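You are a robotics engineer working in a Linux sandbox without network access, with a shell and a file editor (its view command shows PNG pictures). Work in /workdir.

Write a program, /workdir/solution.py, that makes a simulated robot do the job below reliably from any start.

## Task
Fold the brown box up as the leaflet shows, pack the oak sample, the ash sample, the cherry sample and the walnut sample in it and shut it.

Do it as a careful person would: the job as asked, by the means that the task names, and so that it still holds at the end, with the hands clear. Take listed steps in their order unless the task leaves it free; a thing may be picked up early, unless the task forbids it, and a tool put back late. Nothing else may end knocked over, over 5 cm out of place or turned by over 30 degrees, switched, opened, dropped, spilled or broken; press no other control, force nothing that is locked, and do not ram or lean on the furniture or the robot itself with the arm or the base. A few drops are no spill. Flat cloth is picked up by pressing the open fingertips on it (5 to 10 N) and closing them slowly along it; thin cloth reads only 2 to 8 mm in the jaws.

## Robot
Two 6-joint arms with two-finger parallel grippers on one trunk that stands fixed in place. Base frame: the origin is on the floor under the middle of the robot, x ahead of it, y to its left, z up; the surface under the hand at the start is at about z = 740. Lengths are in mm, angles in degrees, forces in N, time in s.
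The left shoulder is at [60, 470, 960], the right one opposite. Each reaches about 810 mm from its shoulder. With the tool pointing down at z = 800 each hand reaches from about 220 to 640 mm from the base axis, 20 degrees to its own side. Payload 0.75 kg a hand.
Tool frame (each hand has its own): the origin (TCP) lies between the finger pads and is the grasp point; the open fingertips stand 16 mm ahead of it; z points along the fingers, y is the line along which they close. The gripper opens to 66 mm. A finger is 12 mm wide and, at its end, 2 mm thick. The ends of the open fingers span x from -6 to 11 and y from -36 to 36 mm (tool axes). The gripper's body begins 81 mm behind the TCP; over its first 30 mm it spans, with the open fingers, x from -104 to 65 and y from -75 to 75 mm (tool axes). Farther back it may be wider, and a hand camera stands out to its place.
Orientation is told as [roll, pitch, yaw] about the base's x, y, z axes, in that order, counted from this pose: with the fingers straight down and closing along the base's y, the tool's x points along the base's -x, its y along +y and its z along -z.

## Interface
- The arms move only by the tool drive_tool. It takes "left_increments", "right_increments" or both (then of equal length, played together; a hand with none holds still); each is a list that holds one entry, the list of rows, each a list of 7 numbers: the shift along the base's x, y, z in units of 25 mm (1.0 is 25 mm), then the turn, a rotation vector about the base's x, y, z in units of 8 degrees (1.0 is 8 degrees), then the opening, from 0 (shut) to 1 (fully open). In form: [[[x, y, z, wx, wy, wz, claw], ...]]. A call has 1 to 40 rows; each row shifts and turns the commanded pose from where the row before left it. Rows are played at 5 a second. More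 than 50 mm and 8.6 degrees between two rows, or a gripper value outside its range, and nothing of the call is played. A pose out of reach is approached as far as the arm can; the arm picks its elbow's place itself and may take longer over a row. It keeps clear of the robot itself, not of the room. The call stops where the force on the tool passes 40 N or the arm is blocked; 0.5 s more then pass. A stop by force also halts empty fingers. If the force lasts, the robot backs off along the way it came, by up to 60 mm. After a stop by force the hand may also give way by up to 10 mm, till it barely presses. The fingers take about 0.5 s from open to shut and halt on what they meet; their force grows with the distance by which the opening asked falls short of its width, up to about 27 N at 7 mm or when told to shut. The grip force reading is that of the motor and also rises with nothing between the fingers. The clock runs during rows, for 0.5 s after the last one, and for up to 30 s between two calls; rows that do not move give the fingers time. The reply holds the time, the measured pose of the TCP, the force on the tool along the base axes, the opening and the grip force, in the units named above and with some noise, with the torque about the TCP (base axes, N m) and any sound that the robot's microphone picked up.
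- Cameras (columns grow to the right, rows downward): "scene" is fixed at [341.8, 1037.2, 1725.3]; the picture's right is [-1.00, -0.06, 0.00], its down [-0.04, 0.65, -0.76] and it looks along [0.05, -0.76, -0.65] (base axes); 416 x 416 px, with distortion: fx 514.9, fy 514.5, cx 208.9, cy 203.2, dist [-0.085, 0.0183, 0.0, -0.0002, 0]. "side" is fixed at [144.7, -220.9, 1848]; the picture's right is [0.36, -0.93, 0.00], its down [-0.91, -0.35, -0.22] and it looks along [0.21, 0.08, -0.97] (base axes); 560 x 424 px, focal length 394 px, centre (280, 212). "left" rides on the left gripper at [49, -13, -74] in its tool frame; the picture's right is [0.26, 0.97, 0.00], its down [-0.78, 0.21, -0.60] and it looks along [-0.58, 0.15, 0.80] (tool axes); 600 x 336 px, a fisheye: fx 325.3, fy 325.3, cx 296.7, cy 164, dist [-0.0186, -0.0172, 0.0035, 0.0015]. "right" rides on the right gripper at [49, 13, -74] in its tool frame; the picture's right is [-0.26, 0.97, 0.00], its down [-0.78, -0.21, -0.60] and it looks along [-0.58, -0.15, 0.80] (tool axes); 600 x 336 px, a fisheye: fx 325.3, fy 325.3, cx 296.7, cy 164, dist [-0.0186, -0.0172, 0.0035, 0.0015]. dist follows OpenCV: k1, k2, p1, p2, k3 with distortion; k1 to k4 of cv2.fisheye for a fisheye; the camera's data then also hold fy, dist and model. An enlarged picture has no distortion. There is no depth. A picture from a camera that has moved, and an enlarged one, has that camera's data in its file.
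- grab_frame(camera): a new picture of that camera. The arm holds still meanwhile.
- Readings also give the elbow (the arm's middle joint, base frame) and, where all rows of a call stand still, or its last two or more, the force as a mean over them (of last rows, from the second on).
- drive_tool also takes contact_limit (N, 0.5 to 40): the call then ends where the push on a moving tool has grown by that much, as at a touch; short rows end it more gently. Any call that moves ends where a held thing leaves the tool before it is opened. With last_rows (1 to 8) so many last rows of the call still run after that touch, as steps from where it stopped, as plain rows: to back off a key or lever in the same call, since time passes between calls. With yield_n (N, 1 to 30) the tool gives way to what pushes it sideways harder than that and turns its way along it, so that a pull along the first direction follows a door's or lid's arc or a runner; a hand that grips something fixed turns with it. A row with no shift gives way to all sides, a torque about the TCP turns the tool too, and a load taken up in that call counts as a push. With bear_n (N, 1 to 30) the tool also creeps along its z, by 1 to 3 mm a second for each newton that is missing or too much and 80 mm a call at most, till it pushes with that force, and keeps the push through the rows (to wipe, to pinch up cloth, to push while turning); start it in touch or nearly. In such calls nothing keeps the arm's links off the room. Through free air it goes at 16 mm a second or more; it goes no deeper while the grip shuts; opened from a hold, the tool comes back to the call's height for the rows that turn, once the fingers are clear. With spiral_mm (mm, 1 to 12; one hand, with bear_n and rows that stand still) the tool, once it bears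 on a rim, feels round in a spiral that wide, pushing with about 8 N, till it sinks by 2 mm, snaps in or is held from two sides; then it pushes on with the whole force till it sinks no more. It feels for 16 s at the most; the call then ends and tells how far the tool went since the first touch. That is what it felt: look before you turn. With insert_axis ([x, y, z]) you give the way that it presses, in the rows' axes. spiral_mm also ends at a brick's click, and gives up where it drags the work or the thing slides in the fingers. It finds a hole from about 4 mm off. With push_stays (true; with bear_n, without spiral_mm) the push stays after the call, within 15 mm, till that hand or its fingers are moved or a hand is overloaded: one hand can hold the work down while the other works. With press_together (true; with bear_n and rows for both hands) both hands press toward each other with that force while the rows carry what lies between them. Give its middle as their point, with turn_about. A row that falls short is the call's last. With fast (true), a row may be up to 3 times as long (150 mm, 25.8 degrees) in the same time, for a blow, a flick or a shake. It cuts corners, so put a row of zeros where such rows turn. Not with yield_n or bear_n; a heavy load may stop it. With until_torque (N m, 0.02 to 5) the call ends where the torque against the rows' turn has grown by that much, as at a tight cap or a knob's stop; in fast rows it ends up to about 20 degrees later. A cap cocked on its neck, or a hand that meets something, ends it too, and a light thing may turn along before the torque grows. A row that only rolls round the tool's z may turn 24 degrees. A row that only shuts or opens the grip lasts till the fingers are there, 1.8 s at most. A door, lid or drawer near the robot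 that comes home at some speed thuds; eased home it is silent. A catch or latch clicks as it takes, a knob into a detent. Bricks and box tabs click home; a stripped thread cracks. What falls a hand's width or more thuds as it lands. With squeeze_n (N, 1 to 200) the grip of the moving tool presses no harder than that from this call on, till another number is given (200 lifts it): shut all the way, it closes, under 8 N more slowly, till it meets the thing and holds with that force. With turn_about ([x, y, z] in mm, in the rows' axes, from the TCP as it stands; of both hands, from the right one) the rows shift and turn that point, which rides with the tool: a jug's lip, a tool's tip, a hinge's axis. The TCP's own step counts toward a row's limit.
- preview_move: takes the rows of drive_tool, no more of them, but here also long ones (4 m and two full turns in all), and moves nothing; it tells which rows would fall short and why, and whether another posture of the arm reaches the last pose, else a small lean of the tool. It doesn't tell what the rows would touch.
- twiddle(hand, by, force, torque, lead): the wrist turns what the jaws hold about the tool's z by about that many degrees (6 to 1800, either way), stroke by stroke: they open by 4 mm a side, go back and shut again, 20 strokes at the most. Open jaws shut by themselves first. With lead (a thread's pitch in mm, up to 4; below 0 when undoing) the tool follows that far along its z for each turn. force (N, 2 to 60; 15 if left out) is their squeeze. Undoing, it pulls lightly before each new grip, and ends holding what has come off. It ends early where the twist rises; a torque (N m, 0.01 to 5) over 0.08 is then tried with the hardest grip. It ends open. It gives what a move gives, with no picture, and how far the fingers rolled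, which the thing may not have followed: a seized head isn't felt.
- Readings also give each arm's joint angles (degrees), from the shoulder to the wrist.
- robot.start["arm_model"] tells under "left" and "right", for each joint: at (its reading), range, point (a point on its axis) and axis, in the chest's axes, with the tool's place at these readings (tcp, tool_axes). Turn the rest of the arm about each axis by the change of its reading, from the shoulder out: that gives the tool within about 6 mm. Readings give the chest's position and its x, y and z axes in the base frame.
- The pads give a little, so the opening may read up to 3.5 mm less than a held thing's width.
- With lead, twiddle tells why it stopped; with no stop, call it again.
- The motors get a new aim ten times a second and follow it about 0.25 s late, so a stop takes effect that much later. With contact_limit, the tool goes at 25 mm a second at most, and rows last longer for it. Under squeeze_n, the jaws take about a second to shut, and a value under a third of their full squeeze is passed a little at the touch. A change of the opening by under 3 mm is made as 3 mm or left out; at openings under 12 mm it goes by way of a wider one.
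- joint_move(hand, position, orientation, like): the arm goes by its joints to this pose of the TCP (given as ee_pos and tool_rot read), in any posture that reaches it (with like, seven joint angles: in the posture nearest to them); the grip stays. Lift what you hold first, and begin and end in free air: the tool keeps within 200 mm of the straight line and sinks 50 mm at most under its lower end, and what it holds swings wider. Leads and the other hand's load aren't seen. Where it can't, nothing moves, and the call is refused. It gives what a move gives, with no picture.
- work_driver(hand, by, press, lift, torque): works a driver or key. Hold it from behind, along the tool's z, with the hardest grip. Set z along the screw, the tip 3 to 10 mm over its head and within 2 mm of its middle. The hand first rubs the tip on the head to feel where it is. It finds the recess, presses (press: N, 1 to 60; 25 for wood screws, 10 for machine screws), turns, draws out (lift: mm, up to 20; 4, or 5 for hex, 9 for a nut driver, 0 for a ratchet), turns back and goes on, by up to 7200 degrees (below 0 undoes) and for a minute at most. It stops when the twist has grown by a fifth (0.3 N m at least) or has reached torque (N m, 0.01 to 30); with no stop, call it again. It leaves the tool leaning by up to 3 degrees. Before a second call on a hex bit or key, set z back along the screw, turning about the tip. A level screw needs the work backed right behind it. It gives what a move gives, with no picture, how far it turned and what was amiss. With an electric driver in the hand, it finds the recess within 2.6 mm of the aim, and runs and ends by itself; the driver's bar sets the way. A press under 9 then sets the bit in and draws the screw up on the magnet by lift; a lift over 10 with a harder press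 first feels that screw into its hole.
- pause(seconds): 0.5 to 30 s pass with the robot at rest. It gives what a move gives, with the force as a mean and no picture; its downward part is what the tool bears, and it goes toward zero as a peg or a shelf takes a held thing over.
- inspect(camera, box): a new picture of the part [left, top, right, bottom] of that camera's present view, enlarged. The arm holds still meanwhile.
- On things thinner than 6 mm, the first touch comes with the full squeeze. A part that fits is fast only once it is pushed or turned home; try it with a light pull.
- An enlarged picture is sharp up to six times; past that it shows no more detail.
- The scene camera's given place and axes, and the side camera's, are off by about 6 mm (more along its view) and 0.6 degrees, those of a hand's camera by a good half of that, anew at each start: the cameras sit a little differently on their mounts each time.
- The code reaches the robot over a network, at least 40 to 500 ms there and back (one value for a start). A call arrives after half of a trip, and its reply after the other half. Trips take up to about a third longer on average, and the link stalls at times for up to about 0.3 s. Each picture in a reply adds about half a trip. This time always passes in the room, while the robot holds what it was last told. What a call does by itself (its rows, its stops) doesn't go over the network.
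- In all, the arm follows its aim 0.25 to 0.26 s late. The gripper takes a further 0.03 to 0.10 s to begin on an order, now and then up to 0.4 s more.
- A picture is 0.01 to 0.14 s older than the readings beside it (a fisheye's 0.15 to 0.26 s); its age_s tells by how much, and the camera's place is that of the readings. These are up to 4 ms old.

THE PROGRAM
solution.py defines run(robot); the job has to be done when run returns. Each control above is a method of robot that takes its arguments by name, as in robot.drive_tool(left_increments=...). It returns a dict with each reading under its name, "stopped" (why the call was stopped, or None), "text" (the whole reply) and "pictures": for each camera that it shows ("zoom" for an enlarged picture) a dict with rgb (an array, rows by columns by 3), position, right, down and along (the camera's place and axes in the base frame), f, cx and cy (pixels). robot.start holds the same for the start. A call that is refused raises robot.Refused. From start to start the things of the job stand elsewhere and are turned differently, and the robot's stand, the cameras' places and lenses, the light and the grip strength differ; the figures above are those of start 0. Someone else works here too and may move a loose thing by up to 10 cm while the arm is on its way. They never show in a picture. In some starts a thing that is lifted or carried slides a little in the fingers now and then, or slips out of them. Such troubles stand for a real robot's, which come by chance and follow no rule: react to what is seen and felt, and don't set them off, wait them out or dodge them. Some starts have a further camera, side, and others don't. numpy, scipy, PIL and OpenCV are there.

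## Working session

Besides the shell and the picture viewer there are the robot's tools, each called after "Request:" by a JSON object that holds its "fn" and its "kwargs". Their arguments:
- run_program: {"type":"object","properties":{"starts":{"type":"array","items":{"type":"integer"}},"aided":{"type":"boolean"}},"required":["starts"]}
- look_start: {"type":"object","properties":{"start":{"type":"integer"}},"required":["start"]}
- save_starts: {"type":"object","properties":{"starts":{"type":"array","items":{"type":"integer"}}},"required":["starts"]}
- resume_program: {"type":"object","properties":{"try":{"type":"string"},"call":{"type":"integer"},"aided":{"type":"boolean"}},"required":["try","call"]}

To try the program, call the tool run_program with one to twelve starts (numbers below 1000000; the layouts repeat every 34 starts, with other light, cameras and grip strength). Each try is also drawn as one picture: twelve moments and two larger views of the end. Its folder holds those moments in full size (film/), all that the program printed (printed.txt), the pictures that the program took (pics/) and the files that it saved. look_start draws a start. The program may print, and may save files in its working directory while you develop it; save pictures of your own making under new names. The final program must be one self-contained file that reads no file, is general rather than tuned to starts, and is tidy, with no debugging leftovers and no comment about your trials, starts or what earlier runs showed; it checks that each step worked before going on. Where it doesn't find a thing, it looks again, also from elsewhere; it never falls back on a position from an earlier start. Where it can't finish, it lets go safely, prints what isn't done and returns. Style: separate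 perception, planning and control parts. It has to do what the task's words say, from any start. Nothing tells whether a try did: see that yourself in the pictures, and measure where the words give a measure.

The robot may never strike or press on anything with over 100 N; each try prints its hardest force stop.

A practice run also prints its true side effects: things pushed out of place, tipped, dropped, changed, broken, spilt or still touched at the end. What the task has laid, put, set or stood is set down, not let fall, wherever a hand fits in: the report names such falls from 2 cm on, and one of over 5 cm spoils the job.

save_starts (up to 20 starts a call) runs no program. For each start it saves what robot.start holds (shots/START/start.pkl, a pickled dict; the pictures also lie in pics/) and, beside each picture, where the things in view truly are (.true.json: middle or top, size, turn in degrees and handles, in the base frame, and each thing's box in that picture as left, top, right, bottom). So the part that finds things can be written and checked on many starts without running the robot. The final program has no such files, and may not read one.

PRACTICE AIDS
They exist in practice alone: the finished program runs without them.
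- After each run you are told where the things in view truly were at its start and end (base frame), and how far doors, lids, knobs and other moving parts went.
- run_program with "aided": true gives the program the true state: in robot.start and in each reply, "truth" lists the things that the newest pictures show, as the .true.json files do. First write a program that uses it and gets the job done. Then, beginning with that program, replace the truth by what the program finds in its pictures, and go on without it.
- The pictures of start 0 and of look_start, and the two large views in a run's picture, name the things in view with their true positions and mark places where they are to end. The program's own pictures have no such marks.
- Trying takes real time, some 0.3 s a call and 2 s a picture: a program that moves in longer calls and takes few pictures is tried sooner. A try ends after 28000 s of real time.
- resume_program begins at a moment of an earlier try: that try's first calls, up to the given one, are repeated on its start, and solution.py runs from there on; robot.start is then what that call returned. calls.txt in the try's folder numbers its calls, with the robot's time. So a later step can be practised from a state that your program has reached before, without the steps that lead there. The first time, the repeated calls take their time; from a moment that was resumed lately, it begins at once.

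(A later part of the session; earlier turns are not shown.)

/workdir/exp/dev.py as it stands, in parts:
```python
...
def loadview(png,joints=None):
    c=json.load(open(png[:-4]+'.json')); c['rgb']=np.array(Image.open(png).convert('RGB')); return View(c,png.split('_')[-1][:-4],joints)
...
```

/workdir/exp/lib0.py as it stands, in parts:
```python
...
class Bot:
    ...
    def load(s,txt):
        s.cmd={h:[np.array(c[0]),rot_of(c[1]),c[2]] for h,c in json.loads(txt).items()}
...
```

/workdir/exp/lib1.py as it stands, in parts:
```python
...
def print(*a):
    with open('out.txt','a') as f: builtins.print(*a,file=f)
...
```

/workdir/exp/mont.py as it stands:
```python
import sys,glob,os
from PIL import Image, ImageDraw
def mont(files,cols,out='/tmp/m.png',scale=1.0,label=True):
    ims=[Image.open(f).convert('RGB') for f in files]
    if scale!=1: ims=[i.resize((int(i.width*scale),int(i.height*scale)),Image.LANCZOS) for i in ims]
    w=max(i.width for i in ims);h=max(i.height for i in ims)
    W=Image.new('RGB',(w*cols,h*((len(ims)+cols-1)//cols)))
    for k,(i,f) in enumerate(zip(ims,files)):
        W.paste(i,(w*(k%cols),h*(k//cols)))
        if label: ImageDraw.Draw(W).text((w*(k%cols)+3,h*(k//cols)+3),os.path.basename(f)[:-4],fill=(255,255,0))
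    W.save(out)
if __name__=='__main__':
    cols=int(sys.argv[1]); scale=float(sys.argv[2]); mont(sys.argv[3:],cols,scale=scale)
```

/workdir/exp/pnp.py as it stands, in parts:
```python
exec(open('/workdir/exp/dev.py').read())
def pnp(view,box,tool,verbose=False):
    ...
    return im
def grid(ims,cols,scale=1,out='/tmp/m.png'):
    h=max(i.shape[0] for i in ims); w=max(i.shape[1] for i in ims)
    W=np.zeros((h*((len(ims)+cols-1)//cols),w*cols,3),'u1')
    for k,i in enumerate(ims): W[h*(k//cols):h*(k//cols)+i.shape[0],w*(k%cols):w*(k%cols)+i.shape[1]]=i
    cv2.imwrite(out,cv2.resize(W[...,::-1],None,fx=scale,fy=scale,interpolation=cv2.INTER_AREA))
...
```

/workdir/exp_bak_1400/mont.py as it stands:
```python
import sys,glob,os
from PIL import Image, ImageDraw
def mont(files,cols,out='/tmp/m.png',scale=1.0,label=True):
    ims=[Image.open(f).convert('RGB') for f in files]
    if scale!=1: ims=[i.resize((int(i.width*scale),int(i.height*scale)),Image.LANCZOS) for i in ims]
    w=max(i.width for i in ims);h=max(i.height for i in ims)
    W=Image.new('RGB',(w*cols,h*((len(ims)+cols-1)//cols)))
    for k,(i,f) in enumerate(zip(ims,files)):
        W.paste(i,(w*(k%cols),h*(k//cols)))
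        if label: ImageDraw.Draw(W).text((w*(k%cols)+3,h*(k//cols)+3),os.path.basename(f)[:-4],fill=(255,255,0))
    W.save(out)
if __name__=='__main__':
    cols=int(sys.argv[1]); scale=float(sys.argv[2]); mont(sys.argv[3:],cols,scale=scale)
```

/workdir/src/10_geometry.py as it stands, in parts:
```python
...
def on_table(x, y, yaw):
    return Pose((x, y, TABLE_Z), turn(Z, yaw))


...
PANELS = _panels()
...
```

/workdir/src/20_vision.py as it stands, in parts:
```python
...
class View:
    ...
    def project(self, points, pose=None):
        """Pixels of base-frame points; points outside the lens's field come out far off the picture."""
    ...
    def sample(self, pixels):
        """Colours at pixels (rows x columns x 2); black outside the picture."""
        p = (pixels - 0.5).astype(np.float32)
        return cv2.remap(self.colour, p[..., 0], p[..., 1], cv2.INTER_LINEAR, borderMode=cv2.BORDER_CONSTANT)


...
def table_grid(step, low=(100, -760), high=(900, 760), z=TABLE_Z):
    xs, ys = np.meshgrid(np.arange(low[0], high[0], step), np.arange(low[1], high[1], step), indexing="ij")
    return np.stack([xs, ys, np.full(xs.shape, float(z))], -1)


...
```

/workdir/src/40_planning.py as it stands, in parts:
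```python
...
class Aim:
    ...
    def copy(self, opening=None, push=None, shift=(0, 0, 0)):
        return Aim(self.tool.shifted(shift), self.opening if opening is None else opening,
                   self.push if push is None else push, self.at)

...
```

View /tmp/m1.png

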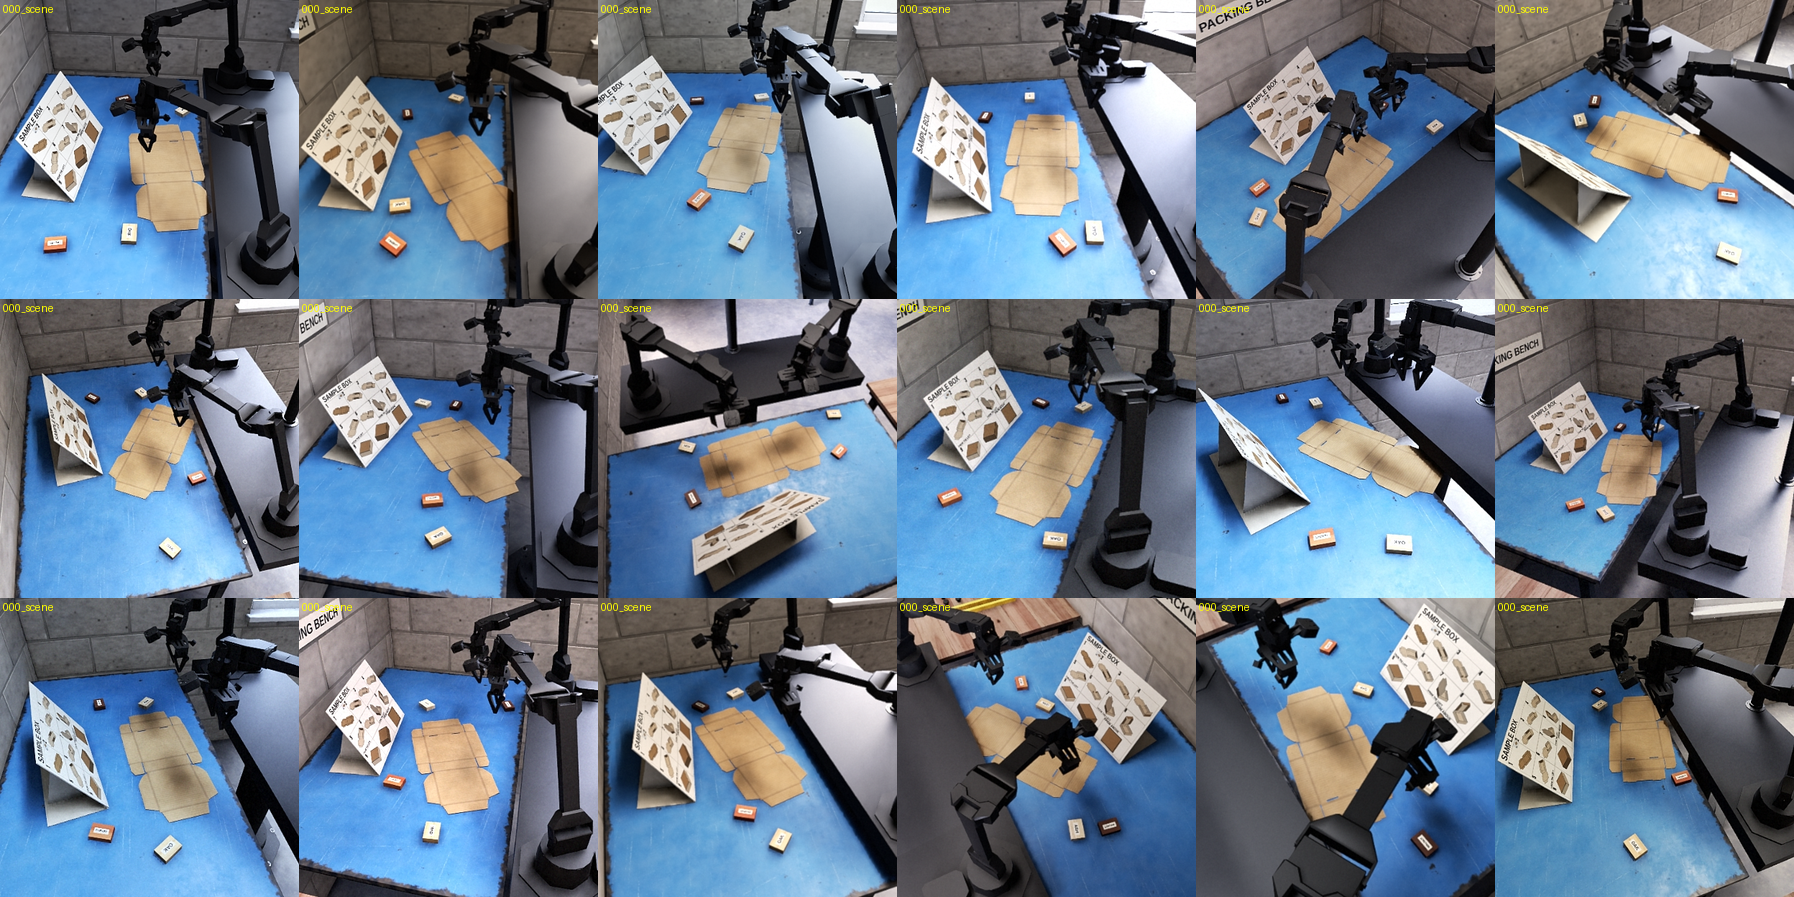

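View /tmp/m2.png

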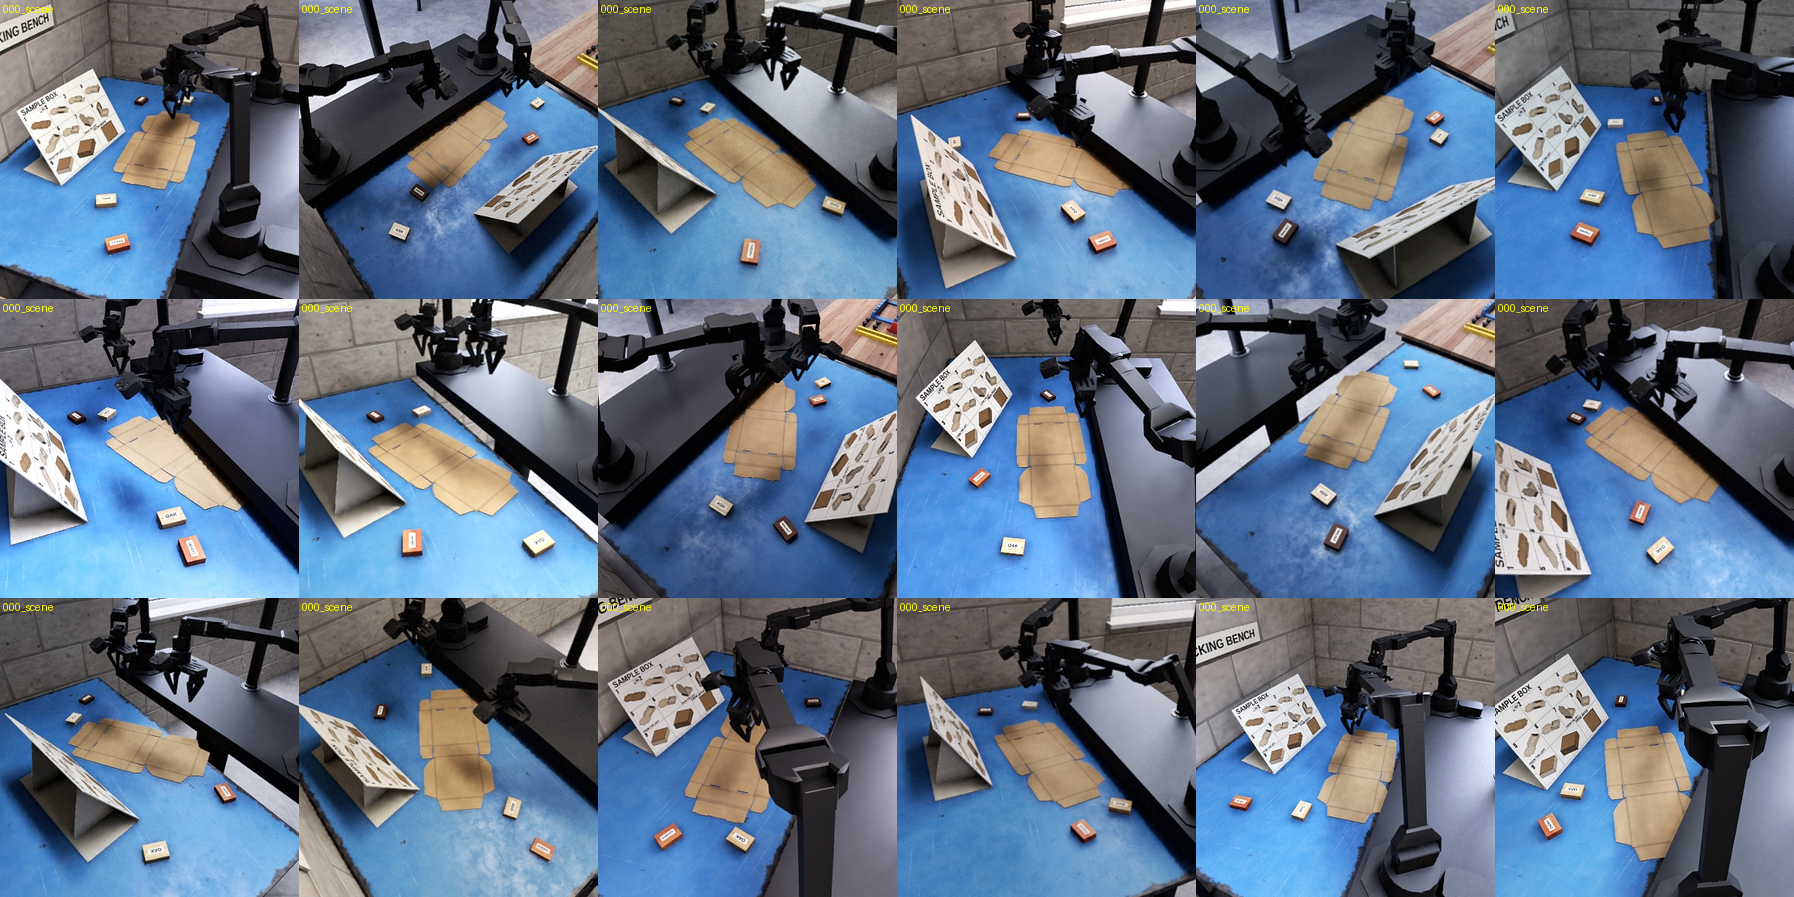

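```bash
cd /workdir && cat > /tmp/top.py <<'EOF'
exec(open('/workdir/exp/dev.py').read())
ims=[]
for s in range(34):
    v=loadview(f'/workdir/shots/{s}/pics/000_side.png')
    g=table_grid(5,(100,-760),(900,760))
    c=v.sample(v.project(g)).astype(np.uint8).copy()
    B=on_table(395,-55,0)
    for _,_,_,o in PANELS.values():
        p=(B@np.c_[np.array(o),np.zeros(len(o))])[:,:2]; p=((p-(100,-760))/5)[:,::-1]
        cv2.polylines(c,[np.round(p).astype(np.int32)],True,(255,0,0))
    c=np.ascontiguousarray(c[::-1,::-1]); cv2.putText(c,str(s),(3,14),0,.5,(255,255,0),1); ims.append(c)
ims+=[ims[0]*0]*2
Image.fromarray(np.vstack([np.hstack(ims[i:i+6]) for i in range(0,36,6)])).save('/tmp/m.png')
# sample crops
crops={}
for s in range(36):
    for cam in ('left','right'):
        t=json.load(open(f'/workdir/shots/{s}/pics/000_{cam}.true.json'))['things']; im=Image.open(f'/workdir/shots/{s}/pics/000_{cam}.png').convert('RGB')
        for th in t:
            if 'sample' in th['name'] and 'goal' not in th['name']:
                l,tp,r,b=th['box']; cx,cy=(l+r)//2,(tp+b)//2
                crops.setdefault(th['name'],[]).append(np.array(im.crop((cx-50,cy-50,cx+50,cy+50))))
print({k:len(v) for k,v in crops.items()})
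Image.fromarray(np.vstack([np.hstack((v+[v[0]*0]*18)[:18]) for v in crops.values()])).save('/tmp/m2.png')
EOF
timeout 100 python3 /tmp/top.py
```

```text
Traceback (most recent call last):
  File "/tmp/top.py", line 21, in <module>
    l,tp,r,b=th['box']; cx,cy=(l+r)//2,(tp+b)//2
             ~~^^^^^^^
KeyError: 'box'
```

View /tmp/m.png

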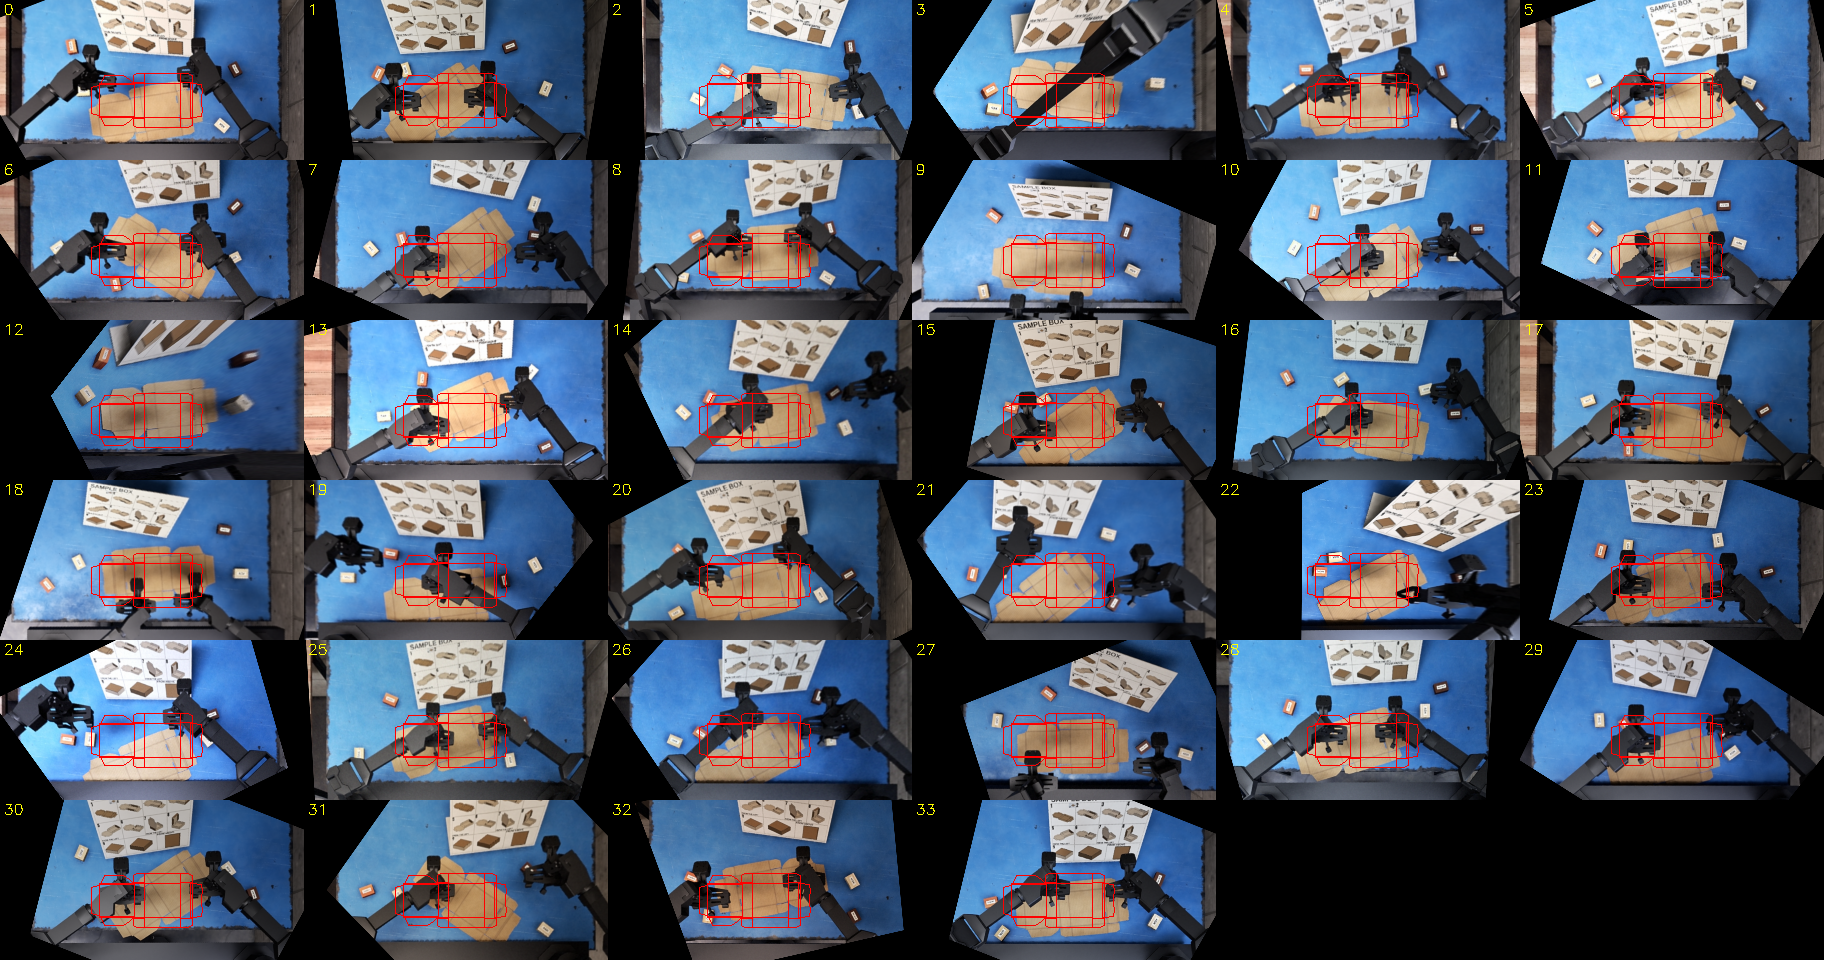

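View /tmp/m2.png

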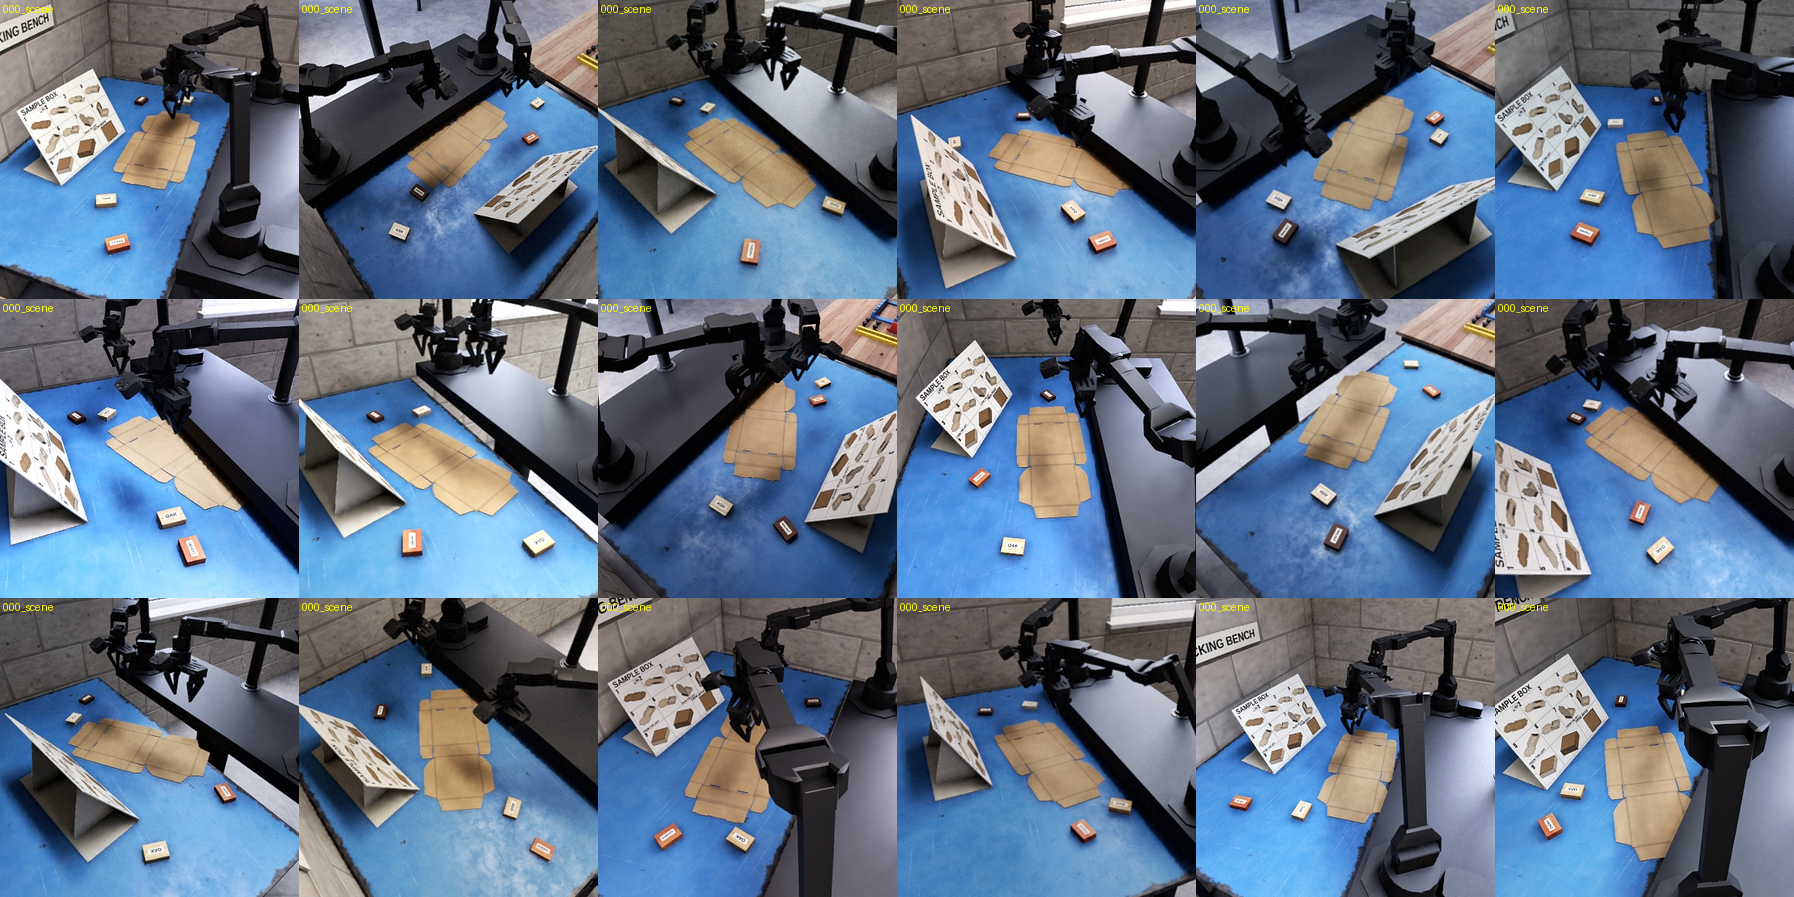

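```bash
cd /workdir && sed -i "s/if 'sample' in th\['name'\] and/if 'box' in th and 'sample' in th['name'] and/" /tmp/top.py && timeout 100 python3 /tmp/top.py
```

```text
{'oak sample': 52, 'cherry sample': 54, 'ash sample': 59, 'walnut sample': 60}
```

View /tmp/m2.png

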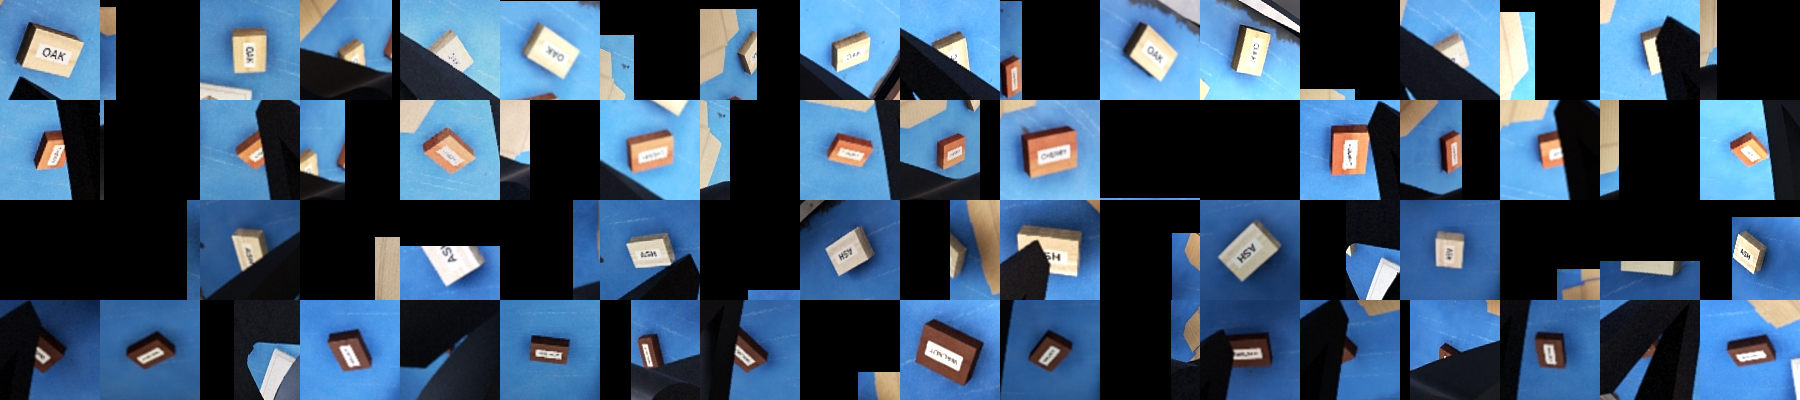

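```bash
cd /workdir && python3 exp/mont.py 3 1.0 shots/{0,3,10}/pics/000_left.png shots/{0,13,18}/pics/000_right.png $(ls runs/047_start0/pics/*_left.png | tail -3)
```

```text
(no output)
```

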